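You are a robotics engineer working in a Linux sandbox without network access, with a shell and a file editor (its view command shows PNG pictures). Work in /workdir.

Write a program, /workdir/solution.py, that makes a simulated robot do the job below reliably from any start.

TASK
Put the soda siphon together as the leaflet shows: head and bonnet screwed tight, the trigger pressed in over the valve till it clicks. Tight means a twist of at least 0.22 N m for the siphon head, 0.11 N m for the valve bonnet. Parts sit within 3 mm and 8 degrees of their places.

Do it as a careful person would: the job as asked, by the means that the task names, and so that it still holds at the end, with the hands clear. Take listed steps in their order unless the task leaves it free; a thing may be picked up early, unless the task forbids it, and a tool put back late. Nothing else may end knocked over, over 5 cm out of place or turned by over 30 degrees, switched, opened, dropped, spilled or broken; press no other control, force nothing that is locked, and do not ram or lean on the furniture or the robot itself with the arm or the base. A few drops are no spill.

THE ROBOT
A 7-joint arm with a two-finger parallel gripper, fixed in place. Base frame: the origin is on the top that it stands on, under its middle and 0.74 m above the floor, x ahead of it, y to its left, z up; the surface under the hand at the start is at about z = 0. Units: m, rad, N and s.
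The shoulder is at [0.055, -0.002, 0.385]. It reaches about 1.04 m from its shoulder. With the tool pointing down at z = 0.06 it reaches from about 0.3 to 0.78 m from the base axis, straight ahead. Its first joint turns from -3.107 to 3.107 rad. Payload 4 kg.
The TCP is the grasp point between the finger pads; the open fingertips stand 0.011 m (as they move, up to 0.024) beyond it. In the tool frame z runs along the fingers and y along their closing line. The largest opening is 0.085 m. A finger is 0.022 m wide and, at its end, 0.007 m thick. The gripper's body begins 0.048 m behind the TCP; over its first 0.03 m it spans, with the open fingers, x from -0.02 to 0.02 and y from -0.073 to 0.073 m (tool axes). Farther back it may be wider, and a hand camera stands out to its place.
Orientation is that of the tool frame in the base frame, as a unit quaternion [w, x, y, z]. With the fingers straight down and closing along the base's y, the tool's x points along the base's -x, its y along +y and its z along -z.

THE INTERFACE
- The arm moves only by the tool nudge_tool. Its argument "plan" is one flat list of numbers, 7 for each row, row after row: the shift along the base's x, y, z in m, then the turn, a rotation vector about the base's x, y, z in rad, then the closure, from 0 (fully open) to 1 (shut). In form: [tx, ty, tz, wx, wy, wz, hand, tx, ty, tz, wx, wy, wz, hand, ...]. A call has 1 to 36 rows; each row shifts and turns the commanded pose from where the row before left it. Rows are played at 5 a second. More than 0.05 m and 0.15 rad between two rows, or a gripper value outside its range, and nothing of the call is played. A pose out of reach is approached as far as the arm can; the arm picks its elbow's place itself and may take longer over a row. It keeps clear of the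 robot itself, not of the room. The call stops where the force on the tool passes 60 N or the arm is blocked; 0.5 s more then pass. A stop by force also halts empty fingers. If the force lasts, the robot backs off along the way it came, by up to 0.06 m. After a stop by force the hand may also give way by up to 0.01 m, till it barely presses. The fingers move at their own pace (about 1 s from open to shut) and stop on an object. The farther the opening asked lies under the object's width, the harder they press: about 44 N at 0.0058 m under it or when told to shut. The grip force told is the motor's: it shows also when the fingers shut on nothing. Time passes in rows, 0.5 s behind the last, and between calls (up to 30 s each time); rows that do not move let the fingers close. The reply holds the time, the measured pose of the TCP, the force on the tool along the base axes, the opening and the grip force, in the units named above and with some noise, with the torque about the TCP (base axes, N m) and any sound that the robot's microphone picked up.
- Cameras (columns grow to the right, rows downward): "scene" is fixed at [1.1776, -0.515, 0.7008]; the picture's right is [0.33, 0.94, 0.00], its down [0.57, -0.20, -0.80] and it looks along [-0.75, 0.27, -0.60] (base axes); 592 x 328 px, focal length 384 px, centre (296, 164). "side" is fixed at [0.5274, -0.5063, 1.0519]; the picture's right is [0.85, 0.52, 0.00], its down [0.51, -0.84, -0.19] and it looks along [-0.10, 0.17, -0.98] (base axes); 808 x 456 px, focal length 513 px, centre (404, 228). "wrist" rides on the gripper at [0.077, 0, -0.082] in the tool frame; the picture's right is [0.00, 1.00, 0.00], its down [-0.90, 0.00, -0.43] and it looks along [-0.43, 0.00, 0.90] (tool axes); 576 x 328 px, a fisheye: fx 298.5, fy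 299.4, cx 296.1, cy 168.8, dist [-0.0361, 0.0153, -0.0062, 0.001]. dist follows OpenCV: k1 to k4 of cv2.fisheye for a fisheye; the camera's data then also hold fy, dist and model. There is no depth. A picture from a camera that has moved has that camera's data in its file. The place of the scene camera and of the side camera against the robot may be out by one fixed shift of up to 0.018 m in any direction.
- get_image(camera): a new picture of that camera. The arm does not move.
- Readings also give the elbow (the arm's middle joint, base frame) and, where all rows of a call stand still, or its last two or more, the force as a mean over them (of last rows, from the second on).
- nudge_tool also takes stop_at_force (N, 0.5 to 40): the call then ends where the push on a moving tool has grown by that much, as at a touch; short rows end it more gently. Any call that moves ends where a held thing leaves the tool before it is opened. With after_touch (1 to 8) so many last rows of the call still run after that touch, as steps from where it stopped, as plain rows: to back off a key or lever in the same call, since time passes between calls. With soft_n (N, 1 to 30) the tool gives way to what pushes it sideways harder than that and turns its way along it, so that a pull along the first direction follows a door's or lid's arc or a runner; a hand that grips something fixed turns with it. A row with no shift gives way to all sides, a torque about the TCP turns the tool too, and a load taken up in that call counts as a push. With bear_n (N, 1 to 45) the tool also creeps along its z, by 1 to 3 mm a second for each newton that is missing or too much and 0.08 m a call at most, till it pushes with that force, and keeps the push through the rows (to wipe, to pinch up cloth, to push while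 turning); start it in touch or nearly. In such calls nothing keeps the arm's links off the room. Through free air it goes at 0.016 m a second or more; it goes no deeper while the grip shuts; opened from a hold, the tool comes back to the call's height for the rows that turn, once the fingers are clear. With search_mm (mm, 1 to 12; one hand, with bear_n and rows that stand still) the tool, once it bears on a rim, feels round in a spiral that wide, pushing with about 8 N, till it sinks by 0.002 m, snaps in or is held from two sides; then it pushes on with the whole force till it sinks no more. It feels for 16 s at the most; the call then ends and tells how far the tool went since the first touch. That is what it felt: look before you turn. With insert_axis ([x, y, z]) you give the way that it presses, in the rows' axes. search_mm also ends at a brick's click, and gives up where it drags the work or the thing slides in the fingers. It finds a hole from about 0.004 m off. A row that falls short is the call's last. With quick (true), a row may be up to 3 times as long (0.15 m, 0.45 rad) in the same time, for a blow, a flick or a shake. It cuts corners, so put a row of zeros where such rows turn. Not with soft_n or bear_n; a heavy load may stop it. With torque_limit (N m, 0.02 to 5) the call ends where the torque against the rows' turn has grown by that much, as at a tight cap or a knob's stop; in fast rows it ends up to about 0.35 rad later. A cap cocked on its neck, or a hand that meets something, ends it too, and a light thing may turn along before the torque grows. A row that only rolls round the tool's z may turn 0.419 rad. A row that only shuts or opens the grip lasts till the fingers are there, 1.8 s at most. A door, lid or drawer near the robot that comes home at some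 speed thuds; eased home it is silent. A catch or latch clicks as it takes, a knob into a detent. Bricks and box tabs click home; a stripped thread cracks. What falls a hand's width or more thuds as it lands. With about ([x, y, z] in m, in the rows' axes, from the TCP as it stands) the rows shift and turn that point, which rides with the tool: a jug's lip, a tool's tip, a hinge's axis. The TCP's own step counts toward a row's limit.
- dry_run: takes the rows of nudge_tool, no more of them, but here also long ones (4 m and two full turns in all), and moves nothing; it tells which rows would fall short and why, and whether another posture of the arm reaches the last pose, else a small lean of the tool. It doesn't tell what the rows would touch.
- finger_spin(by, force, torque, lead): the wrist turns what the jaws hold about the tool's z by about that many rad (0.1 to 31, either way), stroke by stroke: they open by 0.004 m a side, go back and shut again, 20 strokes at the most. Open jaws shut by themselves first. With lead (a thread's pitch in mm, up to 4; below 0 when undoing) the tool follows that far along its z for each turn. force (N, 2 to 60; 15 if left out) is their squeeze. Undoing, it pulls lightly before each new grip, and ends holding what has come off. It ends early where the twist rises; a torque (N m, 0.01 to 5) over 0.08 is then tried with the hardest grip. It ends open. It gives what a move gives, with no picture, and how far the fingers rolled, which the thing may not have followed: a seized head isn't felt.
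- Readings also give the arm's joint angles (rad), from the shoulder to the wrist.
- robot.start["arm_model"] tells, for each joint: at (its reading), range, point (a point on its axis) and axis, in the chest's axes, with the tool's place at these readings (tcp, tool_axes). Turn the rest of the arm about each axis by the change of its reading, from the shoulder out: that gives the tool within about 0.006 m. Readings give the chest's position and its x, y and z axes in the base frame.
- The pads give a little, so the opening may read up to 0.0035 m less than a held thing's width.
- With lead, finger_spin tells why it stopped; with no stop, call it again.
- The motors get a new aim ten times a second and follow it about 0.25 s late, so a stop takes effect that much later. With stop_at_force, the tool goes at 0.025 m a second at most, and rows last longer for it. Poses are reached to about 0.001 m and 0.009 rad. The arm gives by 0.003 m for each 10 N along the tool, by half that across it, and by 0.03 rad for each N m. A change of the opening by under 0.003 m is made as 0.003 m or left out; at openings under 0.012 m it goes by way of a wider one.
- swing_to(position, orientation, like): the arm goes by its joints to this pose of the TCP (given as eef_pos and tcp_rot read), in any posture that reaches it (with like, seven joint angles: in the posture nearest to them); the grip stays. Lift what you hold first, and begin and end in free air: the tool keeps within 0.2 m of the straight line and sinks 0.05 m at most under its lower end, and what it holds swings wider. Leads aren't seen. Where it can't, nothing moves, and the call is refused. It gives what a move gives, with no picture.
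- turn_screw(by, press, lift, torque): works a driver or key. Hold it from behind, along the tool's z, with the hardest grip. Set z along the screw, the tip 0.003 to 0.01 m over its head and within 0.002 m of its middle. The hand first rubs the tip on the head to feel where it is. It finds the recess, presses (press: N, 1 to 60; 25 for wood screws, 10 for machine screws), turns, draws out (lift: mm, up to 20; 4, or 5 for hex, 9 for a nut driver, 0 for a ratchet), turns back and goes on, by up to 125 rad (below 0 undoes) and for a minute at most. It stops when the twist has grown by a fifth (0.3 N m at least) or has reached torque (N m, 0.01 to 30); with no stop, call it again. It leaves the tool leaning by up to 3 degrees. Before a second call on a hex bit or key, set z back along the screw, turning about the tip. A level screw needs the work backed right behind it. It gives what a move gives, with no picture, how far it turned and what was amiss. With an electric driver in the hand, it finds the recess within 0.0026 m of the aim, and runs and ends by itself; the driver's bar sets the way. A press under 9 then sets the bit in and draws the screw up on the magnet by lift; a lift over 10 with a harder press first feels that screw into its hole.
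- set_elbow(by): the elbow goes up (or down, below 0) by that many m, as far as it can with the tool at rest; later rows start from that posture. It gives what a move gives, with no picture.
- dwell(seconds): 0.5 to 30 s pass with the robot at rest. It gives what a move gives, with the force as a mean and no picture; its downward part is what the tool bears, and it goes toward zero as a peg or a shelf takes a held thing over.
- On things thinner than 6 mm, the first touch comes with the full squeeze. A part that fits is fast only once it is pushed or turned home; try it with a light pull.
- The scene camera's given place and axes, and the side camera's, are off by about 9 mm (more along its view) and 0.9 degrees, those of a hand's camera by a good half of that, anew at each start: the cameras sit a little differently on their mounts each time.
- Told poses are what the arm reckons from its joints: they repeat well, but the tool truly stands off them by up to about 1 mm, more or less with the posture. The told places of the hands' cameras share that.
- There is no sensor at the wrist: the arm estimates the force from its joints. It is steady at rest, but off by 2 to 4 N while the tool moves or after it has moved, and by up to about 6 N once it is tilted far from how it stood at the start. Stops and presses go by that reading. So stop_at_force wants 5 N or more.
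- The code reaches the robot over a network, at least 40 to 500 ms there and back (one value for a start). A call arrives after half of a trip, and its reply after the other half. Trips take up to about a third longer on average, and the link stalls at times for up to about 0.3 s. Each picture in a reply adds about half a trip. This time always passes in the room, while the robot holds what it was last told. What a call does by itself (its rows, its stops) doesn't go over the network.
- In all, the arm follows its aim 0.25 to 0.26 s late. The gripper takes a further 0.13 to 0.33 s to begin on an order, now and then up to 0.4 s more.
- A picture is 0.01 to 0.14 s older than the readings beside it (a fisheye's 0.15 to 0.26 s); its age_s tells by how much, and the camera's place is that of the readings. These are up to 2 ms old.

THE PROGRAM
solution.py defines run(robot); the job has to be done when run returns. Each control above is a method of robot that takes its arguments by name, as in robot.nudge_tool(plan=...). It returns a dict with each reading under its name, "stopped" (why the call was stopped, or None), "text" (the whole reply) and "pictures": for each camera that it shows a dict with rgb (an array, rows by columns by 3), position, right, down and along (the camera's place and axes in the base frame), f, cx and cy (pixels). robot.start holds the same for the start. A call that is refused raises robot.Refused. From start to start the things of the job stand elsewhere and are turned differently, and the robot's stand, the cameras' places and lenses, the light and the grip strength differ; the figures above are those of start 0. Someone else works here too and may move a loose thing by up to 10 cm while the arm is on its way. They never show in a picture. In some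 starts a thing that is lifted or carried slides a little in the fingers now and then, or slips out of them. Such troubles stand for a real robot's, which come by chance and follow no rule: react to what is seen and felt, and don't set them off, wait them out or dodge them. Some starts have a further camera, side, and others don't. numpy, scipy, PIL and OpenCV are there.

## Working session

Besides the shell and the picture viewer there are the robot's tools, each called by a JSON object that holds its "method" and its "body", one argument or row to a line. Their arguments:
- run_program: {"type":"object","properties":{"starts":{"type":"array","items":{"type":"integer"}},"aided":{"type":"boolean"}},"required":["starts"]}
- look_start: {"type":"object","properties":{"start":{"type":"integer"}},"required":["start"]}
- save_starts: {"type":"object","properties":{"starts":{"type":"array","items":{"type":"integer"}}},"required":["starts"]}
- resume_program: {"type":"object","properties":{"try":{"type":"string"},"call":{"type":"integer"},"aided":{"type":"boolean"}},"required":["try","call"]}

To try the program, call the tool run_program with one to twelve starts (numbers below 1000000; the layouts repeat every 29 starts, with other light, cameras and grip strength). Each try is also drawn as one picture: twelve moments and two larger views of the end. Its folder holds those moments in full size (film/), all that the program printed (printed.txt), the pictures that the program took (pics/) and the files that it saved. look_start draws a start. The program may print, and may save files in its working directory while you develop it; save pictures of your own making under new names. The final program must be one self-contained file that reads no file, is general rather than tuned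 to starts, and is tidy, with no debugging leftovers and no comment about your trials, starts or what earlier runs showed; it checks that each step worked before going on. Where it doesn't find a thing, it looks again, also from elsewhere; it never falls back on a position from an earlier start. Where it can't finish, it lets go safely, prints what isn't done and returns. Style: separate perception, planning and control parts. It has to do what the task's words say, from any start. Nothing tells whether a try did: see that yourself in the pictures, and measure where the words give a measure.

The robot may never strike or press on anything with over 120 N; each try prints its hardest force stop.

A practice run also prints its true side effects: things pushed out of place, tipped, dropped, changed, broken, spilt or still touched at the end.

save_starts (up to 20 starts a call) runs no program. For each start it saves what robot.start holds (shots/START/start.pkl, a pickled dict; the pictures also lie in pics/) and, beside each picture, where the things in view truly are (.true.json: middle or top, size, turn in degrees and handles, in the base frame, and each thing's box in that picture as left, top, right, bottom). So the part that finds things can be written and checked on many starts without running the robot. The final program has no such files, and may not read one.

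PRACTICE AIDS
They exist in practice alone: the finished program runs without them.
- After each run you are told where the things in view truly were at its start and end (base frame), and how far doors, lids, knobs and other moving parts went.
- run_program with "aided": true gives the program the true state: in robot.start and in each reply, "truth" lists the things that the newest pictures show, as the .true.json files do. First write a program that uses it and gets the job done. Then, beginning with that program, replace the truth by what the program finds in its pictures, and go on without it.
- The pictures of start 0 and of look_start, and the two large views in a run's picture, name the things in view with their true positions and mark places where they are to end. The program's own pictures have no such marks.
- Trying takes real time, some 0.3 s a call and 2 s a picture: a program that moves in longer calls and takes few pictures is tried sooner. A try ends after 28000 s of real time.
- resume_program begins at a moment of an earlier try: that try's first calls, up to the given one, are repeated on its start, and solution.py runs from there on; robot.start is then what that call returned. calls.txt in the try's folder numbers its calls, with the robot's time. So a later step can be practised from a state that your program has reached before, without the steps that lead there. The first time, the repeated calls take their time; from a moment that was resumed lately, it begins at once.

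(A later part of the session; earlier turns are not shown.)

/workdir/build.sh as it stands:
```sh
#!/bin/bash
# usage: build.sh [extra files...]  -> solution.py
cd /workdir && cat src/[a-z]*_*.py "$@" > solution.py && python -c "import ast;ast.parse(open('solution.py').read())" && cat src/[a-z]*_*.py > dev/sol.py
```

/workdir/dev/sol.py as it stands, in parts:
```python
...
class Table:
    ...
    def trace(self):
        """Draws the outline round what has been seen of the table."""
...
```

```bash
cd /workdir && awk '$2>500 && $2<1080' runs/050_start131/calls.txt | awk '{printf "%s:%s:%s ", $1,$2,substr($4,1,3)} END{print ""}'; ls runs/050_start131/pics | tr '\n' ' ' | sed 's/[0-9]*_wrist.json //g'
```

```text
207:502.1:swi 208:503.0:swi 209:503.2:get 210:504.5:swi 211:510.5:swi 212:511.5:swi 213:511.7:get 214:514.4:nud 215:515.5:swi 216:517.2:swi 217:518.2:swi 218:518.4:get 219:519.7:nud 220:522.4:nud 221:523.9:nud 222:525.4:nud 223:527.0:swi 224:532.1:swi 225:537.3:swi 226:538.5:swi 227:538.7:get 228:540.4:nud 229:540.5:get 230:541.9:nud 231:544.3:nud 232:545.7:nud 233:563.1:nud 234:564.4:nud 235:565.7:swi 236:565.9:get 237:567.3:nud 238:567.5:get 239:569.3:nud 240:569.5:get 241:570.9:nud 242:573.5:nud 243:575.0:nud 244:586.3:nud 245:587.6:nud 246:589.1:nud 247:590.3:swi 248:590.5:get 249:591.9:nud 250:592.1:get 251:593.5:nud 252:598.4:nud 253:599.9:nud 254:617.2:nud 255:618.9:nud 256:620.7:swi 257:628.1:swi 258:635.6:swi 259:636.8:swi 260:637.0:get 261:638.3:nud 262:642.2:nud 263:643.3:nud 264:645.2:nud 265:646.5:swi 266:647.6:swi 267:648.6:swi 268:648.8:get 269:650.1:swi 270:658.1:swi 271:659.1:swi 272:659.3:get 273:661.6:nud 274:662.6:swi 275:664.2:swi 276:665.3:swi 277:665.5:get 278:666.8:nud 279:669.5:nud 280:671.2:nud 281:672.9:nud 282:674.5:swi 283:679.9:swi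 284:681.2:swi 285:681.4:get 286:682.7:nud 287:682.9:get 288:684.3:nud 289:689.0:nud 290:690.6:nud 291:707.9:nud 292:709.6:nud 293:710.7:swi 294:710.9:get 295:712.3:nud 296:712.5:get 297:713.8:nud 298:718.3:nud 299:719.9:nud 300:737.2:nud 301:738.9:nud 302:740.0:swi 303:740.2:get 304:741.6:nud 305:746.4:nud 306:747.9:nud 307:765.2:nud 308:766.9:nud 309:768.8:swi 310:772.8:swi 311:776.7:swi 312:777.9:swi 313:778.1:get 314:779.4:nud 315:783.3:nud 316:784.6:nud 317:786.5:nud 318:787.8:swi 319:789.1:swi 320:790.1:swi 321:790.3:get 322:791.6:swi 323:799.0:swi 324:800.0:swi 325:800.2:get 326:802.5:nud 327:803.5:swi 328:805.5:swi 329:806.6:swi 330:806.8:get 331:808.0:nud 332:810.7:nud 333:812.0:nud 334:813.5:nud 335:815.2:swi 336:820.7:swi 337:826.3:swi 338:827.6:swi 339:827.8:get 340:829.4:nud 341:829.6:get 342:830.9:nud 343:833.3:nud 344:834.7:nud 345:842.6:nud 346:843.9:nud 347:845.1:swi 348:845.3:get 349:846.8:nud 350:849.4:nud 351:850.8:nud 352:854.0:nud 353:855.3:nud 354:856.4:swi 355:856.6:get 356:857.9:nud 357:858.1:get 358:859.5:nud 359:862.1:nud 360:864.1:nud 361:881.4:nud 362:882.9:nud 363:884.7:swi 364:892.0:swi 365:899.3:swi 366:900.5:swi 367:900.6:get 368:902.0:nud 369:905.9:nud 370:907.2:nud 371:909.1:nud 372:910.3:swi 373:911.9:swi 374:912.9:swi 375:913.1:get 376:914.3:swi 377:918.9:swi 378:923.5:swi 379:924.4:swi 380:924.6:get 381:927.2:nud 382:928.2:swi 383:930.0:swi 384:931.4:swi 385:931.5:get 386:932.8:nud 387:935.5:nud 388:937.2:nud 389:938.7:nud 390:940.6:swi 391:946.2:swi 392:951.3:swi 393:952.9:swi 394:953.1:get 395:954.5:nud 396:959.6:nud 397:960.7:nud 398:962.6:nud 399:964.3:swi 400:967.5:swi 401:970.8:swi 402:972.0:swi 403:972.2:get 404:977.0:swi 405:977.2:get 406:984.4:swi 407:991.4:swi 408:991.6:get 409:995.2:swi 410:996.5:swi 411:996.7:get 412:998.0:swi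 413:1004.0:swi 414:1005.0:swi 415:1005.2:get 416:1008.0:nud 417:1009.1:swi 418:1010.9:swi 419:1012.0:swi 420:1012.2:get 421:1013.4:nud 422:1016.1:nud 423:1018.4:nud 424:1019.9:nud 425:1021.5:swi 426:1026.2:swi 427:1030.9:swi 428:1032.3:swi 429:1032.5:get 430:1033.9:nud 431:1038.6:nud 432:1039.9:nud 433:1041.8:nud 434:1043.6:swi 435:1043.8:get 436:1050.5:swi 437:1050.7:get 438:1052.9:nud 439:1055.3:swi 440:1056.6:nud 441:1058.5:nud 442:1060.2:nud 443:1065.9:nud 
000_scene.json 000_scene.png 000_side.json 000_side.png 000_wrist.png 004_wrist.png 007_wrist.png 010_wrist.png 013_wrist.png 015_wrist.png 018_wrist.png 021_wrist.png 024_wrist.png 026_wrist.png 031_wrist.png 033_wrist.png 036_wrist.png 040_wrist.png 047_wrist.png 052_wrist.png 061_wrist.png 068_wrist.png 071_wrist.png 073_wrist.png 076_wrist.png 080_wrist.png 089_wrist.png 096_wrist.png 099_wrist.png 102_wrist.png 108_wrist.png 110_wrist.png 114_wrist.png 118_wrist.png 124_wrist.png 134_wrist.png 145_wrist.png 147_wrist.png 206_wrist.png 208_wrist.png 212_wrist.png 217_wrist.png 221_wrist.png 231_wrist.png 238_wrist.png 240_wrist.png 243_wrist.png 246_wrist.png 251_wrist.png 256_wrist.png 266_wrist.png 268_wrist.png 275_wrist.png 278_wrist.png 280_wrist.png 288_wrist.png 290_wrist.png 302_wrist.png 310_wrist.png 314_wrist.png 319_wrist.png 328_wrist.png 330_wrist.png 338_wrist.png 340_wrist.png 347_wrist.png 358_wrist.png 367_wrist.png 371_wrist.png 376_wrist.png 385_wrist.png 388_wrist.png 395_wrist.png 402_wrist.png 404_wrist.png 415_wrist.png 423_wrist.png 428_wrist.png 434_wrist.png 443_wrist.png 452_wrist.png 454_wrist.png 458_wrist.png 461_wrist.png 465_wrist.png 470_wrist.png 480_wrist.png 486_wrist.png 488_wrist.png 503_wrist.png 505_wrist.png 508_wrist.png 512_wrist.png 517_wrist.png 527_wrist.png 536_wrist.png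 538_wrist.png 547_wrist.png 549_wrist.png 
```

```bash
cd /workdir && python - <<'E'
import glob,cv2,numpy as np,json
fs=sorted(glob.glob('runs/050_start131/pics/*_wrist.png'))[1:]
calls=[l.split() for l in open('runs/050_start131/calls.txt') if 'get_image' in l]
print(len(fs),len(calls))
M={int(c[0]):f for c,f in zip(calls,fs)}
print(sorted(M))
sel=[c for c in sorted(M) if 188<=c<=260]+[285,287,339,341,394]
ims=[]
for c in sel[:20]:
    im=cv2.imread(M[c])[90:270,206:386]
    im=cv2.resize(im,None,fx=1.7,fy=1.7,interpolation=cv2.INTER_CUBIC); cv2.putText(im,str(c),(4,16),0,.6,(0,255,0),2); ims.append(im)
while len(ims)%5: ims.append(0*ims[0])
cv2.imwrite('tmp/m1.png',np.vstack([np.hstack(ims[i:i+5]) for i in range(0,len(ims),5)]))
E
```

```text
94 94
[3, 5, 7, 9, 11, 13, 15, 17, 19, 22, 24, 26, 29, 34, 38, 45, 51, 53, 55, 57, 61, 69, 75, 77, 80, 85, 87, 90, 94, 99, 108, 117, 119, 172, 174, 177, 182, 186, 195, 201, 203, 206, 209, 213, 218, 227, 229, 236, 238, 240, 248, 250, 260, 268, 272, 277, 285, 287, 294, 296, 303, 313, 321, 325, 330, 339, 341, 348, 355, 357, 367, 375, 380, 385, 394, 403, 405, 408, 411, 415, 420, 429, 435, 437, 450, 452, 455, 459, 464, 474, 482, 484, 493, 495]
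```

View /workdir/tmp/m1.png

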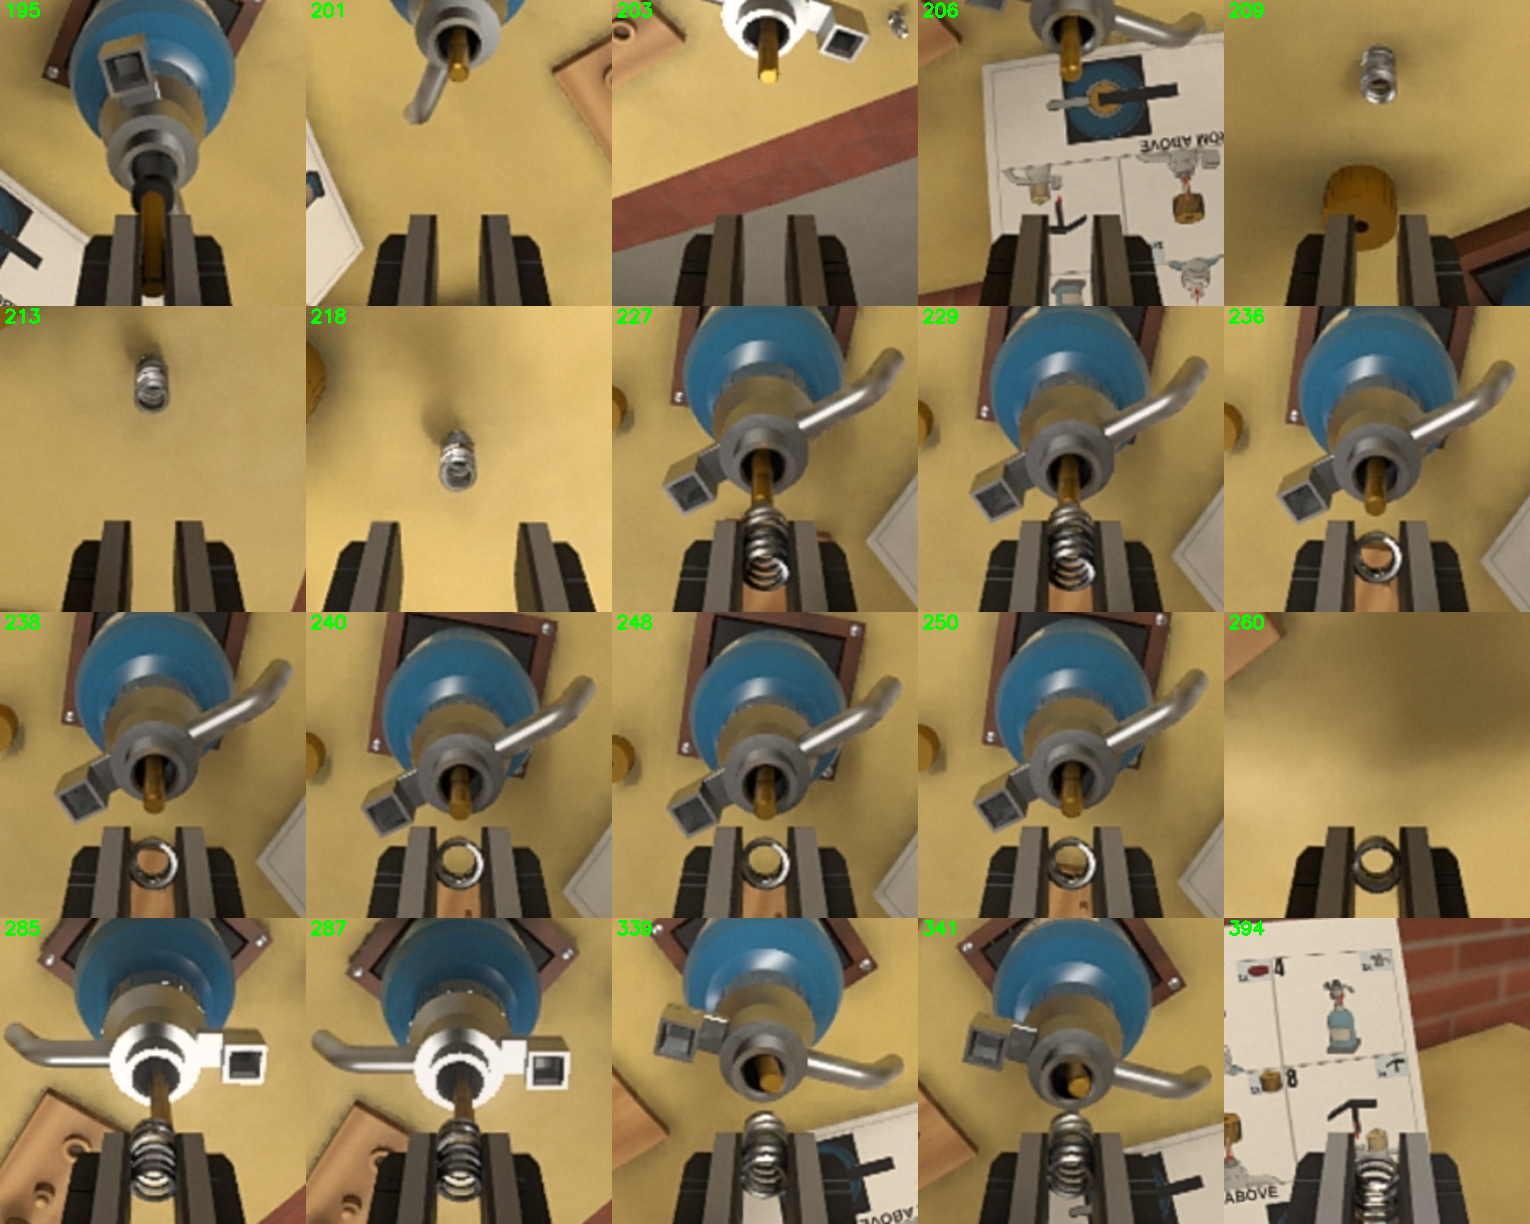

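```bash
cd /workdir && cp solution.py bak/solution_050.py && ./build.sh dev/trace.py
```

```text
(no output)
```

{"method": "run_program", "body": {
  "starts": [131,132,133,135],
  "aided": true
}}

```text
start 131: the program ran to its end; ended at 860 s after 334 calls; force stops 0; side effects: none; picture: runs/051_start131/film.png
truly, at the start (base frame, m): dip tube middle [0.215, -0.308, 0.078], turned 6.0 degrees; neck seal middle [0.274, -0.302, 0.027], turned 6.0 degrees; valve stem middle [0.397, -0.312, 0.023], turned -46.0 degrees; valve spring middle [0.531, -0.404, 0.012], turned -44.0 degrees; siphon head middle [0.676, -0.313, 0.016], turned 160.0 degrees; valve bonnet middle [0.572, -0.349, 0.011], turned 166.0 degrees; siphon trigger middle [0.844, -0.32, 0.007], turned -166.0 degrees; parts board middle [0.274, -0.302, 0.036], turned 6.0 degrees; siphon bottle middle [0.5, -0.24, 0.078], turned 0.0 degrees
truly, at the end (base frame, m): dip tube middle [0.5, -0.24, 0.106], turned 44.0 degrees; neck seal middle [0.501, -0.24, 0.16], turned 30.0 degrees; valve stem middle [0.5, -0.239, 0.2], turned 175.0 degrees; valve spring middle [0.5, -0.24, 0.196], turned 96.0 degrees; siphon head middle [0.49, -0.235, 0.172], turned 152.0 degrees; valve bonnet middle [0.5, -0.24, 0.203], turned 47.0 degrees; siphon trigger middle [0.531, -0.257, 0.206], turned 150.0 degrees; siphon bottle middle [0.5, -0.24, 0.078], turned -1.0 degrees; leaflet middle [0.489, 0.035, 0.133], turned -19.0 degrees; parts board middle [0.74, -0.2, 0.017], turned 0.0 degrees
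The siphon is put together.

start 132: the program ran to its end; ended at 917 s after 370 calls; force stops 0; side effects: none; picture: runs/051_start132/film.png
truly, at the start (base frame, m): dip tube middle [0.158, -0.219, 0.078], turned -38.0 degrees; neck seal middle [0.205, -0.256, 0.027], turned -38.0 degrees; valve stem middle [0.191, -0.593, 0.023], turned -63.0 degrees; valve spring middle [0.382, -0.605, 0.012], turned -162.0 degrees; siphon head middle [0.318, -0.653, 0.016], turned -67.0 degrees; valve bonnet middle [0.377, -0.546, 0.011], turned 152.0 degrees; siphon trigger middle [0.599, -0.546, 0.012], turned 2.0 degrees; siphon bottle middle [0.29, -0.417, 0.078], turned -45.0 degrees; parts board middle [0.205, -0.256, 0.036], turned -38.0 degrees; leaflet middle [0.404, -0.189, 0.133], turned -49.0 degrees
truly, at the end (base frame, m): dip tube middle [0.29, -0.418, 0.106], turned -5.0 degrees; neck seal middle [0.29, -0.418, 0.16], turned 24.0 degrees; valve stem middle [0.29, -0.417, 0.2], turned 59.0 degrees; valve spring middle [0.29, -0.417, 0.196], turned -37.0 degrees; siphon head middle [0.284, -0.408, 0.172], turned 121.0 degrees; valve bonnet middle [0.29, -0.417, 0.203], turned -85.0 degrees; siphon trigger middle [0.308, -0.447, 0.206], turned 121.0 degrees; siphon bottle middle [0.29, -0.417, 0.078], turned -46.0 degrees; leaflet middle [0.404, -0.189, 0.133], turned -49.0 degrees; parts board middle [0.205, -0.256, 0.036], turned -38.0 degrees; parts board middle [0.521, -0.535, 0.017], turned -66.0 degrees
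The siphon is put together.

start 133: the program ran to its end; ended at 924 s after 361 calls; force stops 0; side effects: none; picture: runs/051_start133/film.png
truly, at the start (base frame, m): dip tube middle [0.231, -0.158, 0.078], turned -25.0 degrees; neck seal middle [0.286, -0.183, 0.027], turned -25.0 degrees; valve stem middle [0.432, -0.353, 0.023], turned -25.0 degrees; valve spring middle [0.821, -0.326, 0.012], turned -179.0 degrees; siphon head middle [0.725, -0.249, 0.016], turned -14.0 degrees; valve bonnet middle [0.765, -0.322, 0.011], turned -136.0 degrees; siphon trigger middle [0.631, -0.118, 0.007], turned -34.0 degrees; parts board middle [0.286, -0.183, 0.036], turned -25.0 degrees; siphon bottle middle [0.5, -0.19, 0.078], turned 0.0 degrees
truly, at the end (base frame, m): dip tube middle [0.5, -0.19, 0.106], turned -2.0 degrees; neck seal middle [0.5, -0.19, 0.16], turned 44.0 degrees; valve stem middle [0.499, -0.19, 0.2], turned 118.0 degrees; valve spring middle [0.499, -0.19, 0.196], turned 17.0 degrees; siphon head middle [0.49, -0.184, 0.172], turned 149.0 degrees; valve bonnet middle [0.5, -0.19, 0.203], turned 75.0 degrees; siphon trigger middle [0.53, -0.208, 0.206], turned 150.0 degrees; siphon bottle middle [0.5, -0.19, 0.078], turned 0.0 degrees; leaflet middle [0.517, 0.085, 0.133], turned 1.0 degrees; parts board middle [0.286, -0.183, 0.036], turned -25.0 degrees
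The tube: it slipped out of the fingers.
The head: it slipped out of the fingers.
The siphon is put together.

start 135: the program ran to its end; ended at 929 s after 369 calls; force stops 0; side effects: none; picture: runs/051_start135/film.png
truly, at the start (base frame, m): dip tube middle [0.306, -0.019, 0.078], turned 31.0 degrees; neck seal middle [0.357, 0.012, 0.027], turned 31.0 degrees; valve stem middle [0.371, 0.177, 0.023], turned -100.0 degrees; valve spring middle [0.448, 0.116, 0.012], turned 140.0 degrees; siphon head middle [0.609, 0.193, 0.016], turned -165.0 degrees; valve bonnet middle [0.642, 0.303, 0.011], turned -164.0 degrees; siphon trigger middle [0.742, 0.435, 0.007], turned 143.0 degrees; siphon bottle middle [0.452, 0.255, 0.078], turned 45.0 degrees; leaflet middle [0.235, 0.321, 0.133], turned 58.0 degrees; parts board middle [0.357, 0.012, 0.036], turned 31.0 degrees
truly, at the end (base frame, m): dip tube middle [0.452, 0.254, 0.106], turned 52.0 degrees; neck seal middle [0.452, 0.254, 0.16], turned 49.0 degrees; valve stem middle [0.453, 0.254, 0.2], turned 151.0 degrees; valve spring middle [0.453, 0.255, 0.196], turned 35.0 degrees; siphon head middle [0.443, 0.248, 0.172], turned -147.0 degrees; valve bonnet middle [0.453, 0.254, 0.203], turned 12.0 degrees; siphon trigger middle [0.482, 0.273, 0.206], turned -148.0 degrees; siphon bottle middle [0.453, 0.254, 0.078], turned 46.0 degrees; leaflet middle [0.235, 0.321, 0.133], turned 58.0 degrees; parts board middle [0.594, 0.453, 0.017], turned 45.0 degrees
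The siphon is put together.
```

```bash
cd /workdir && cat > dev/probe.py <<'E'
def run(robot):
    s=robot.start
    print({k:s[k] for k in ('eef_pos','tcp_rot','width','contact_force','stopped')})
    r=robot.get_image(camera='wrist')
    for t in r['truth']:
        if 'board' not in t['name'] and 'leaf' not in t['name']: print({k:v for k,v in t.items() if k in('name','centre','tilt','yaw','box')})
E
cp dev/probe.py solution.py; grep -n "spring" src/b_models.py src/d2_handling.py; sed -n 1,146p src/b_models.py
for s in 132 135; do echo == $s; awk '{printf "%s:%s:%s ", $1,$2,substr($4,1,3)} END{print ""}' runs/050_start$s/calls.txt | grep -o ".\{1100\}fin" | head -1; done
```

```text
src/b_models.py:132:    Part("spring", SPRING, *mm(223, 187, 191, 184), [Z, Y], [Hold(*mm(12.5, 12, 23.4, 10, 30))], reversible=True),


# ----------------------------------------------------------------------------------------------
# Models of the hand, the parts and the fixtures
# ----------------------------------------------------------------------------------------------

FULL_OPENING = 85 * MM
PAD_WIDTH, PAD_LENGTH = 22 * MM, 37.5 * MM


def fingertip(width):
    """How far the fingertips stand beyond the TCP at this opening."""
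    return sqrt(0.0571 ** 2 - (width / 2 - 0.0049) ** 2) - 0.0324


def finger_blocks(narrow, wide):
    """Limits (mm, tool frame) of what the finger on the +y side and its links sweep between two openings."""
    inner, outer = narrow / 2 / MM, wide / 2 / MM
    far, near = fingertip(narrow) / MM, fingertip(wide) / MM
    knuckle = np.interp(outer, [0, 12, 42.5], [63.5, 67, 71]), np.interp(inner, [0, 42.5], [-55, -79])
    link = np.linspace((outer + 31, far - 46), knuckle, 4)[1:]
    return [(-11, 11, inner, outer + 7, near - 38, far),
            (-8, 8, inner + 7, outer + 12.5, near - 38, far - 7),
            (-14, 14, inner, outer + 20, near - 50, far - 34),
            (-20, 20, min(inner, 8), outer + 31, -78, far - 46),
            *((-9, 9, 25, y, -96, z + 3) for y, z in link)]


def finger_shape(width):
    """The two fingers as the hand camera sees them."""
    limits = finger_blocks(width, width)
    return Shape([block(x0, x1, side * y0, side * y1, z0, z1, "black")
                  for x0, x1, y0, y1, z0, z1 in limits for side in (1, -1)])


HAND_BODY = [(-30, 30, -43, 43, -105, -48), (-40, 40, -40, 40, -155, -90), (-56, 0, -17, 17, -124, -82),
             (35, 102, -30, 30, -125, -72), (0, 83, -48, 48, -168, -120), (-46, 46, -46, 46, -310, -150)]


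@lru_cache(maxsize=64)
def hand_boxes(narrow, wide):
    """Middles and half sizes of boxes, in the tool frame, that hold the whole hand."""
    finger = finger_blocks(narrow, wide)
    mirrored = [(x0, x1, -y1, -y0, z0, z1) for x0, x1, y0, y1, z0, z1 in finger]
    limits = np.reshape(finger + mirrored + HAND_BODY, (-1, 3, 2)) * MM
    return limits.mean(axis=2), np.diff(limits, axis=2)[..., 0] / 2


TUBE = Shape([drum(0, 101, 5, "white"), lathe([(101, 5), (106, 7.4), (115, 7.4)], "white"),
              drum(115, 118, 13.5, "white"), drum(118, 131.5, 6.35, "white")])
SEAL = Shape([drum(0, 4.6, 13.5, "red")], [round_mouth(4.6, 6.7), round_mouth(0, 6.7, -1)])
HEAD = Shape([lathe([(0, 21), (21, 21), (30.9, 15.8)], "steel"), drum(30.9, 47.6, 15.8, "steel"),
              drum(47.6, 57.7, 10.7, "steel"), rod([10, 0, 39], [43.8, 0, 39], 5, "steel"),
              rod([43.8, 0, 39], [58.2, 0, 20], 5, "steel"), block(-39.3, -12, -7, 7, 31, 35, "steel"),
              block(-39.3, -24.4, -7.4, 7.4, 35, 48.1, "steel")],
             [round_mouth(0, 16.5, -1), round_mouth(57.7, 7.4), square_mouth(48.1, 5.7, -31.9)], shine=0.3)
HEAD_CORE = Shape(HEAD.solids[:3], HEAD.mouths[:2])
STEM = Shape([drum(0, 6.6, 6.2, "black"), drum(6.6, 45.5, 3.2, "brass")], spacing=2 * MM)
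SPRING = Shape([drum(0, 23.4, 5.8, "steel")], spacing=2 * MM, shine=0.15)
BONNET = Shape([drum(0, 21.8, 16.1, "brass")], [round_mouth(21.8, 3.7), round_mouth(0, 12.4, -1)], spacing=1.5 * MM)
TRIGGER = Shape([block(-3.8, 3.8, -3.5, 3.5, 0, 46.1, "black"), block(-8.9, 38.4, -6.7, 6.7, 46.1, 54.3, "black"),
                 slab([(-8.9, 54.6), (-8.9, 45.7), (-45, 23.6), (-45, 32.5)], 6.9, "black")], spacing=2 * MM)

BOTTLE = Shape([lathe([(8, 42.3), (100.3, 42.3), (119.3, 36.7), (129.8, 27), (136.4, 15.5)], "blue"),
                drum(136.4, 155, 15, "steel")], [round_mouth(155, 8)], spacing=5 * MM)
HOLDER = Shape([block(-58.5, 58.5, -58.5, 58.5, 0, 14, "brown")], [square_mouth(14, 46.2)], spacing=4 * MM)
TUBE_BOARD = Shape([block(-89.7, 89.7, -44.6, 44.6, 0, 12, "wood"), drum(12, 72, 13.8, "wood", x=-60),
                    drum(12, 24, 9.2, "wood"), drum(24, 31, 5.4, "wood"), drum(12, 19.5, 12, "wood", x=60)],
                   [round_mouth(72, 8, x=-60), round_mouth(19.5, 7, x=60)], spacing=4 * MM)
PIN_BOARD = Shape([block(-84.6, 84.6, -44.6, 44.6, 0, 12, "wood"), drum(12, 23, 2.8, "wood", x=-55),
                   block(15.6, 34.4, -9.4, 9.4, 12, 34, "wood")], [square_mouth(34, 5, 25)], spacing=4 * MM)
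LEAFLET = Shape([Solid([[(x, -94, 0), (x, 49.5, 268), (x, 92, 0)] for x in (-210.7, 210.7)], "paper")],
                spacing=12 * MM)
STAND = Shape([block(-140, 126, -126, 260, 0, 102, "black"), drum(100, 420, 60, "white", x=60)], spacing=15 * MM)
HAND_CAMERA = pose(axes_along([-0.43, 0, 0.903], Y), [0.078, 0, -0.0817])


@dataclass(eq=False)
class Hold:
    """A stretch of a part that the fingers may pinch. It runs along the z axis of its frame; sizes in m."""
    width: float            # across the grip
    low: float              # the fingers keep above this
    high: float
    squeeze: float          # the opening asked to hold it
    opening: float          # the opening at which the fingers come
    sides: int = 24         # from how many sides the hand may come
    frame: np.ndarray = field(default_factory=lambda: np.eye(4))
    cost: float = 0
    overhung: bool = False  # whether some of the part juts out over it

    @property
    def loose(self):
        """The opening at which the fingers let go and leave."""
        return 1.15 * self.width + 3 * MM


@dataclass(eq=False)
class Part:
    """A loose part. The heights are those of its origin on the siphon's axis, in m."""
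    name: str
    shape: Shape
    entry: float            # where it would first touch if it came down askew
    highest: float          # from where it can be pressed or screwed home
    release: float          # where the fingers let it go
    seat: float             # where it ends
    rests: list             # its own directions that may point up when it lies on a top
    holds: list
    is_round: bool = True
    reversible: bool = False
    most_lean: float = radians(20)      # from which it can be pressed or screwed home

    @property
    def rise(self):
        """How far over the height of its release it is lined up."""
        return self.entry - self.release + 10 * MM


def mm(*lengths):
    return [length * MM for length in lengths]


HEAD_BODY = Hold(*mm(31.4, 34, 47.6, 0, 42), sides=2, cost=0.3)
PARTS = {part.name: part for part in [
    Part("tube", TUBE, *mm(155, 43, 40, 40), [(0, 1, 0.076)],
         [Hold(*mm(12.7, 119.5, 131.5, 6, 36)), Hold(*mm(10, 70, 95, 5, 24), cost=1.0)]),
    Part("seal", SEAL, *mm(172, 175, 164, 158), [Z, Y], [Hold(*mm(27, -1, 4.6, 24, 45))], reversible=True,
         most_lean=radians(40)),
    Part("head", HEAD, *mm(158, 152.5, 149, 143),
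         [(-0.26, 0.95, -0.178), (-0.26, -0.95, -0.178), (0.13, 0.975, -0.185), (0.13, -0.975, -0.185), Z, -Z,
          (0.865, 0, 0.5)], [Hold(*mm(42, 1, 20, 33, 56), overhung=True), HEAD_BODY], is_round=False),
    Part("stem", STEM, *mm(201, 180, 177, 177), [Z, (0, 1, -0.075)], [Hold(*mm(6.6, 27.5, 45.5, 0, 24))]),
    Part("spring", SPRING, *mm(223, 187, 191, 184), [Z, Y], [Hold(*mm(12.5, 12, 23.4, 10, 30))], reversible=True),
    Part("bonnet", BONNET, *mm(223, 199, 195, 192), [Z, -Z, Y], [Hold(*mm(32, 4, 21.8, 24, 50))]),
    Part("trigger", TRIGGER, *mm(191, 188.5, 180.5, 179), [Y, -Y, -Z, (0.52, 0, -0.853), (0.497, 0, 0.868)],
         [Hold(*mm(7.6, 8, 40, 0, 20), sides=2, frame=shift(*mm(-8.9, 0, 50.2)) @ turn(Y, -2.12) @ turn(Z, pi / 2)),
          Hold(*mm(8, 13.2, 44, 0, 16), sides=2, frame=turn(Z, pi / 2), cost=0.5),
          Hold(*mm(9, 12, 38, 0, 20), sides=2, frame=shift(0, 0, 50.2 * MM) @ turn(Y, pi / 2) @ turn(Z, pi / 2),
               cost=1.0),
          Hold(*mm(14, -6, 20, 0, 26), sides=2, frame=shift(0, 0, 50.2 * MM) @ turn(Y, pi / 2), cost=0.5)],
         is_round=False)]}
TRIGGER_SOCKET = -32 * MM * X

FIXTURES = {"bottle": BOTTLE, "holder": HOLDER, "leaflet": LEAFLET, "tube board": TUBE_BOARD, "pin board": PIN_BOARD}
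BOARDS = ("pin board", "tube board")
BOARD_TOP = 12 * MM
BOARD_SEATS = {"tube": shift(-60 * MM, 0, BOARD_TOP), "seal": shift(0, 0, 24 * MM)}
== 132
8:531.1:nud 229:532.6:swi 230:536.7:swi 231:540.8:swi 232:542.0:swi 233:542.0:get 234:543.2:nud 235:543.3:get 236:544.5:nud 237:549.5:nud 238:550.7:nud 239:552.4:nud 240:554.0:swi 241:554.0:get 242:560.2:swi 243:560.2:get 244:567.0:swi 245:567.1:get 246:569.6:swi 247:570.5:swi 248:570.6:get 249:571.7:swi 250:576.7:swi 251:581.6:swi 252:582.5:swi 253:582.6:get 254:585.3:nud 255:586.3:swi 256:587.2:swi 257:588.2:swi 258:588.2:get 259:589.3:nud 260:591.9:nud 261:593.3:nud 262:594.6:nud 263:596.4:nud 264:597.5:swi 265:598.5:swi 266:599.4:swi 267:599.4:get 268:600.5:swi 269:608.2:swi 270:609.1:swi 271:609.1:get 272:610.9:swi 273:613.3:swi 274:614.2:swi 275:614.3:get 276:615.3:swi 277:623.3:swi 278:624.2:swi 279:624.2:get 280:626.5:swi 281:629.9:swi 282:630.9:swi 283:631.0:get 284:632.0:nud 285:634.6:nud 286:636.5:nud 287:637.9:nud 288:639.5:swi 289:646.0:swi 290:647.2:swi 291:647.3:get 292:648.5:nud 293:653.0:nud 294:654.7:nud 295:656.5:nud 296:658.1:swi 297:658.2:get 298:665.0:swi 299:665.1:get 300:667.1:nud 301:669.7:swi 302:670.9:nud 303:672.6:nud 304:674.7:nud 305:680.3:nud 306:726.1:fin
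== 135
6:535.6:nud 227:537.0:nud 228:538.8:swi 229:544.2:swi 230:545.4:swi 231:545.5:get 232:546.7:nud 233:546.8:get 234:548.0:nud 235:553.0:nud 236:554.0:nud 237:555.8:nud 238:557.5:swi 239:557.5:get 240:564.4:swi 241:564.5:get 242:568.9:swi 243:569.0:get 244:571.5:swi 245:572.4:swi 246:572.5:get 247:573.5:swi 248:579.6:swi 249:580.5:swi 250:580.6:get 251:583.6:nud 252:584.6:swi 253:587.8:swi 254:588.8:swi 255:588.9:get 256:590.0:nud 257:592.6:nud 258:593.9:nud 259:595.3:nud 260:597.1:nud 261:598.4:swi 262:599.5:swi 263:600.4:swi 264:600.5:get 265:601.6:swi 266:609.4:swi 267:610.2:swi 268:610.3:get 269:612.1:swi 270:613.5:swi 271:614.3:swi 272:614.4:get 273:615.5:swi 274:623.4:swi 275:624.3:swi 276:624.3:get 277:626.4:swi 278:627.7:swi 279:628.7:swi 280:628.8:get 281:629.9:nud 282:632.5:nud 283:634.4:nud 284:635.8:nud 285:637.2:swi 286:641.7:swi 287:646.2:swi 288:647.5:swi 289:647.6:get 290:648.8:nud 291:653.8:nud 292:655.0:nud 293:656.8:nud 294:658.2:swi 295:658.3:get 296:665.1:swi 297:665.2:get 298:667.2:nud 299:672.3:swi 300:673.5:nud 301:675.3:nud 302:677.3:nud 303:682.9:nud 304:729.6:fin
```

{"method": "resume_program", "body": {
  "try": "050_start131",
  "call": 231,
  "aided": true
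}}

```text
start 131: the program ran to its end; ended at 545 s after 1 calls; force stops 0; side effects: sif spring is still touched; picture: runs/052_start131/film.png
truly, at the start (base frame, m): dip tube middle [0.215, -0.308, 0.078], turned 6.0 degrees; neck seal middle [0.274, -0.302, 0.027], turned 6.0 degrees; valve stem middle [0.397, -0.312, 0.023], turned -46.0 degrees; valve spring middle [0.531, -0.404, 0.012], turned -44.0 degrees; siphon head middle [0.676, -0.313, 0.016], turned 160.0 degrees; valve bonnet middle [0.572, -0.349, 0.011], turned 166.0 degrees; siphon trigger middle [0.844, -0.32, 0.007], turned -166.0 degrees; parts board middle [0.274, -0.302, 0.036], turned 6.0 degrees; siphon bottle middle [0.5, -0.24, 0.078], turned 0.0 degrees
truly, at the end (base frame, m): dip tube middle [0.5, -0.239, 0.106], turned 44.0 degrees; neck seal middle [0.5, -0.24, 0.16], turned 26.0 degrees; valve stem middle [0.5, -0.24, 0.2], turned 134.0 degrees; valve spring middle [0.499, -0.24, 0.235], turned 168.0 degrees; siphon head middle [0.493, -0.231, 0.172], turned 129.0 degrees; valve bonnet middle [0.572, -0.349, 0.011], turned 166.0 degrees; siphon trigger middle [0.844, -0.32, 0.007], turned -166.0 degrees; siphon bottle middle [0.5, -0.24, 0.078], turned 0.0 degrees; leaflet middle [0.489, 0.035, 0.133], turned -19.0 degrees; parts board middle [0.274, -0.302, 0.036], turned 6.0 degrees; parts board middle [0.74, -0.2, 0.017], turned 0.0 degrees
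{'eef_pos': [0.5016, -0.2398, 0.2592], 'tcp_rot': [-0.03, -0.084, 0.996, -0.007], 'width': 0.0115, 'contact_force': [1.3, -0.3, 0.9], 'stopped': "stopped in row 8: the force on the tool changed by as much as was asked; the commanded pose now lies on the row's line, as far along as the tool got"}
{'name': 'dip tube', 'centre': [0.5, -0.239, 0.106], 'yaw': 44.0, 'tilt': 0}
{'name': 'neck seal', 'centre': [0.5, -0.24, 0.16], 'yaw': 26.0, 'tilt': 0}
{'name': 'valve stem', 'centre': [0.5, -0.24, 0.2], 'yaw': 134.0, 'tilt': 0}
{'name': 'valve spring', 'centre': [0.499, -0.24, 0.235], 'yaw': 168.0, 'tilt': 3}
{'name': 'siphon head', 'centre': [0.493, -0.231, 0.172], 'yaw': 129.0, 'tilt': 0}
{'name': 'valve bonnet', 'centre': [0.572, -0.349, 0.011], 'yaw': 166.0, 'tilt': 0}
{'name': 'siphon trigger', 'centre': [0.844, -0.32, 0.007], 'yaw': -166.0, 'tilt': 90}
{'name': 'siphon bottle', 'centre': [0.5, -0.24, 0.078], 'yaw': 0.0, 'tilt': 0}
```

```bash
cd /workdir && ./build.sh && for p in tube seal head stem spring bonnet trigger; do n=$(cat runs/0{38,39,4?,51}_*/trace.txt 2>/dev/null | grep -c "held $p"); echo $p $n; done; python - <<'E'
import glob,collections
C=collections.Counter(); N=collections.Counter()
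for f in sorted(glob.glob('/workdir/runs/0[345]?_*/trace.txt')):
    if int(f.split('/')[3][:3])<33: continue
    part=None; s=0
    for l in open(f):
        p=l.split()
        if len(p)>3 and p[2]=='held': part=p[3]
        if 'search=' in l: s+=1
        if len(p)>2 and (p[2]=='insert' and p[3].startswith('z') or "doesn't go in" in l):
            N[part]+=1
            if s: C[part]+=1; print(f.split('/')[3],part,s,l.strip())
            s=0
print(C,N)
E
cat dev/logs.py; grep -n "spring" runs/051_start131/trace.txt
```

```text
tube 99
seal 92
head 107
stem 120
spring 150
bonnet 144
trigger 273
033_start23 head 1 [119 282s] insert z153.4
033_start23 spring 1 [243 550s] insert z187.1
033_start27 stem 1 [217 544s] insert z176.4
033_start27 spring 1 [256 636s] insert z187.5
033_start29 seal 1 [79 202s] insert z158.0
033_start29 trigger 1 [316 788s] insert z177.5
033_start31 seal 1 [85 215s] insert z162.5
033_start31 stem 3 [397 877s] SETBACK in insert it doesn't go in
033_start32 spring 1 [240 551s] insert z187.5
033_start34 spring 1 [239 634s] insert z185.8
033_start35 spring 1 [275 682s] insert z187.0
033_start35 trigger 1 [356 973s] insert z178.5
033_start48 trigger 1 [365 923s] insert z175.2
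035_start30 stem 1 [213 492s] insert z179.2
035_start41 seal 1 [94 251s] insert z157.7
035_start43 seal 1 [77 191s] insert z157.8
035_start44 seal 1 [80 211s] insert z156.8
038_start55 spring 1 [295 727s] insert z188.4
038_start57 bonnet 3 [452 1114s] SETBACK in insert it doesn't go in
038_start57 bonnet 3 [500 1249s] SETBACK in insert it doesn't go in
038_start57 bonnet 3 [550 1382s] SETBACK in insert it doesn't go in
038_start57 bonnet 3 [601 1508s] SETBACK in insert it doesn't go in
038_start57 bonnet 3 [651 1645s] SETBACK in insert it doesn't go in
038_start57 bonnet 3 [811 2000s] SETBACK in insert it doesn't go in
038_start57 bonnet 3 [861 2126s] SETBACK in insert it doesn't go in
038_start57 bonnet 3 [953 2350s] SETBACK in insert it doesn't go in
038_start57 bonnet 3 [1041 2570s] SETBACK in insert it doesn't go in
038_start57 bonnet 3 [1157 2853s] SETBACK in insert it doesn't go in
039_start46 seal 1 [79 207s] insert z157.2
039_start49 trigger 1 [454 1090s] insert z178.7
039_start54 stem 1 [282 638s] insert z175.9
039_start62 tube 3 [157 460s] SETBACK in insert it doesn't go in
039_start62 stem 1 [613 1593s] insert z175.9
039_start62 spring 2 [662 1714s] insert z186.9
039_start63 seal 1 [74 205s] insert z154.6
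039_start65 seal 1 [104 272s] insert z157.3
039_start65 spring 1 [342 813s] insert z187.7
040_start70 seal 1 [77 231s] insert z156.2
040_start71 spring 1 [238 529s] insert z188.5
040_start72 trigger 1 [380 947s] insert z179.8
040_start75 seal 1 [80 208s] insert z158.0
041_start79 spring 1 [266 636s] insert z188.4
041_start81 spring 1 [245 597s] insert z188.6
041_start83 stem 1 [236 554s] insert z178.3
041_start83 trigger 1 [355 885s] insert z178.7
041_start84 trigger 1 [388 970s] insert z178.7
041_start85 head 1 [124 278s] insert z151.6
041_start86 stem 1 [205 542s] insert z176.6
041_start87 stem 1 [203 504s] insert z175.8
041_start89 seal 1 [75 184s] insert z158.0
044_start91 trigger 3 [397 1008s] SETBACK in insert it doesn't go in
044_start91 trigger 3 [446 1122s] SETBACK in insert it doesn't go in
044_start91 trigger 3 [493 1231s] SETBACK in insert it doesn't go in
044_start91 trigger 3 [541 1343s] SETBACK in insert it doesn't go in
044_start91 trigger 3 [589 1459s] SETBACK in insert it doesn't go in
044_start92 spring 2 [242 559s] insert z188.9
044_start92 bonnet 1 [306 706s] insert z194.3
044_start95 seal 1 [80 233s] insert z157.7
044_start96 seal 1 [77 205s] insert z158.0
044_start97 stem 1 [201 483s] insert z175.8
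044_start98 spring 2 [238 505s] insert z187.8
044_start99 seal 1 [77 201s] insert z156.9
047_start102 seal 1 [78 204s] insert z157.9
047_start102 spring 1 [284 660s] insert z187.5
047_start103 seal 1 [76 227s] insert z157.5
047_start103 trigger 1 [340 969s] insert z180.0
047_start104 spring 1 [244 578s] insert z187.6
047_start106 tube 2 [62 198s] insert z44.3
047_start106 spring 1 [254 626s] insert z188.2
047_start107 spring 1 [237 536s] insert z188.3
047_start109 seal 1 [77 202s] insert z157.7
047_start111 spring 3 [278 633s] insert z189.6
047_start111 trigger 1 [355 910s] insert z180.1
048_start107 trigger 1 [32 822s] insert z180.4
048_start107 trigger 1 [60 870s] insert z181.0
049_start114 tube 1 [52 174s] insert z42.8
049_start117 seal 1 [79 208s] insert z165.2
049_start117 spring 1 [288 672s] insert z187.6
049_start122 seal 1 [125 379s] insert z156.8
049_start122 stem 1 [253 708s] insert z179.7 cpu 5
049_start124 stem 1 [201 463s] insert z176.6
Counter({'spring': 19, 'seal': 19, 'trigger': 16, 'stem': 11, 'bonnet': 11, 'tube': 3, 'head': 2}) Counter({'trigger': 105, 'tube': 104, 'seal': 103, 'head': 102, 'stem': 100, 'bonnet': 100, 'spring': 96})
import sys,glob,pickle,json,time,os,copy; sys.path[:0]=['/workdir/tmp','/workdir/dev']
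from data import *
ALL={**{n:p.shape for n,p in PARTS.items()},**FIXTURES,'stand':STAND}
def rlog(run):
    L=pickle.load(open(glob.glob(f'/workdir/runs/{run}*/log.pkl')[0],'rb'))
    m=L[-1]['mount']
    for i,e in enumerate(L):
        e['i']=i; e['view']=View(e['pic'],m if e['cam']=='wrist' else None,Thing(finger_shape(e['width']),e['tool']) if e['cam']=='wrist' else None)
    return L
def world_of(e):
    w=World(); w.unknown_below=0; w.things={n:Thing(ALL[n],T,s) for n,(T,s) in e['things'].items()}; return w
def label(im,t):
    cv2.putText(im,t,(3,14),0,0.45,(0,0,0),3); cv2.putText(im,t,(3,14),0,0.45,(255,255,255),1); return im
def raw(e): return label(e['pic']['rgb'][...,::-1].copy(),'%d c%d %s'%(e['i'],e['call'],e['tag']))
58:[219 528s] note spring q1.68 n2 err[-0.2 -0.2 -0.3] tilt 0/0
59:[219 528s] locate spring at [ 530.8 -404.2   11.7]
60:[219 528s] transfer spring a0 back0 up0 tilt0 g0.0 c0.5
63:[232 552s] held spring moved [-0.8  0.2 -0.3] rot [-0.3 -3.8 -0. ] e0.75 err[ 0.6 -0.1 -0.1] tilt 4/1
65:[234 554s] held spring moved [-0. -0.  0.] rot [ 0.  -0.5  0. ] e0.77 err[ 0.  -0.5 -0.3] tilt 0/4
68:[244 580s] state_of spring home
```

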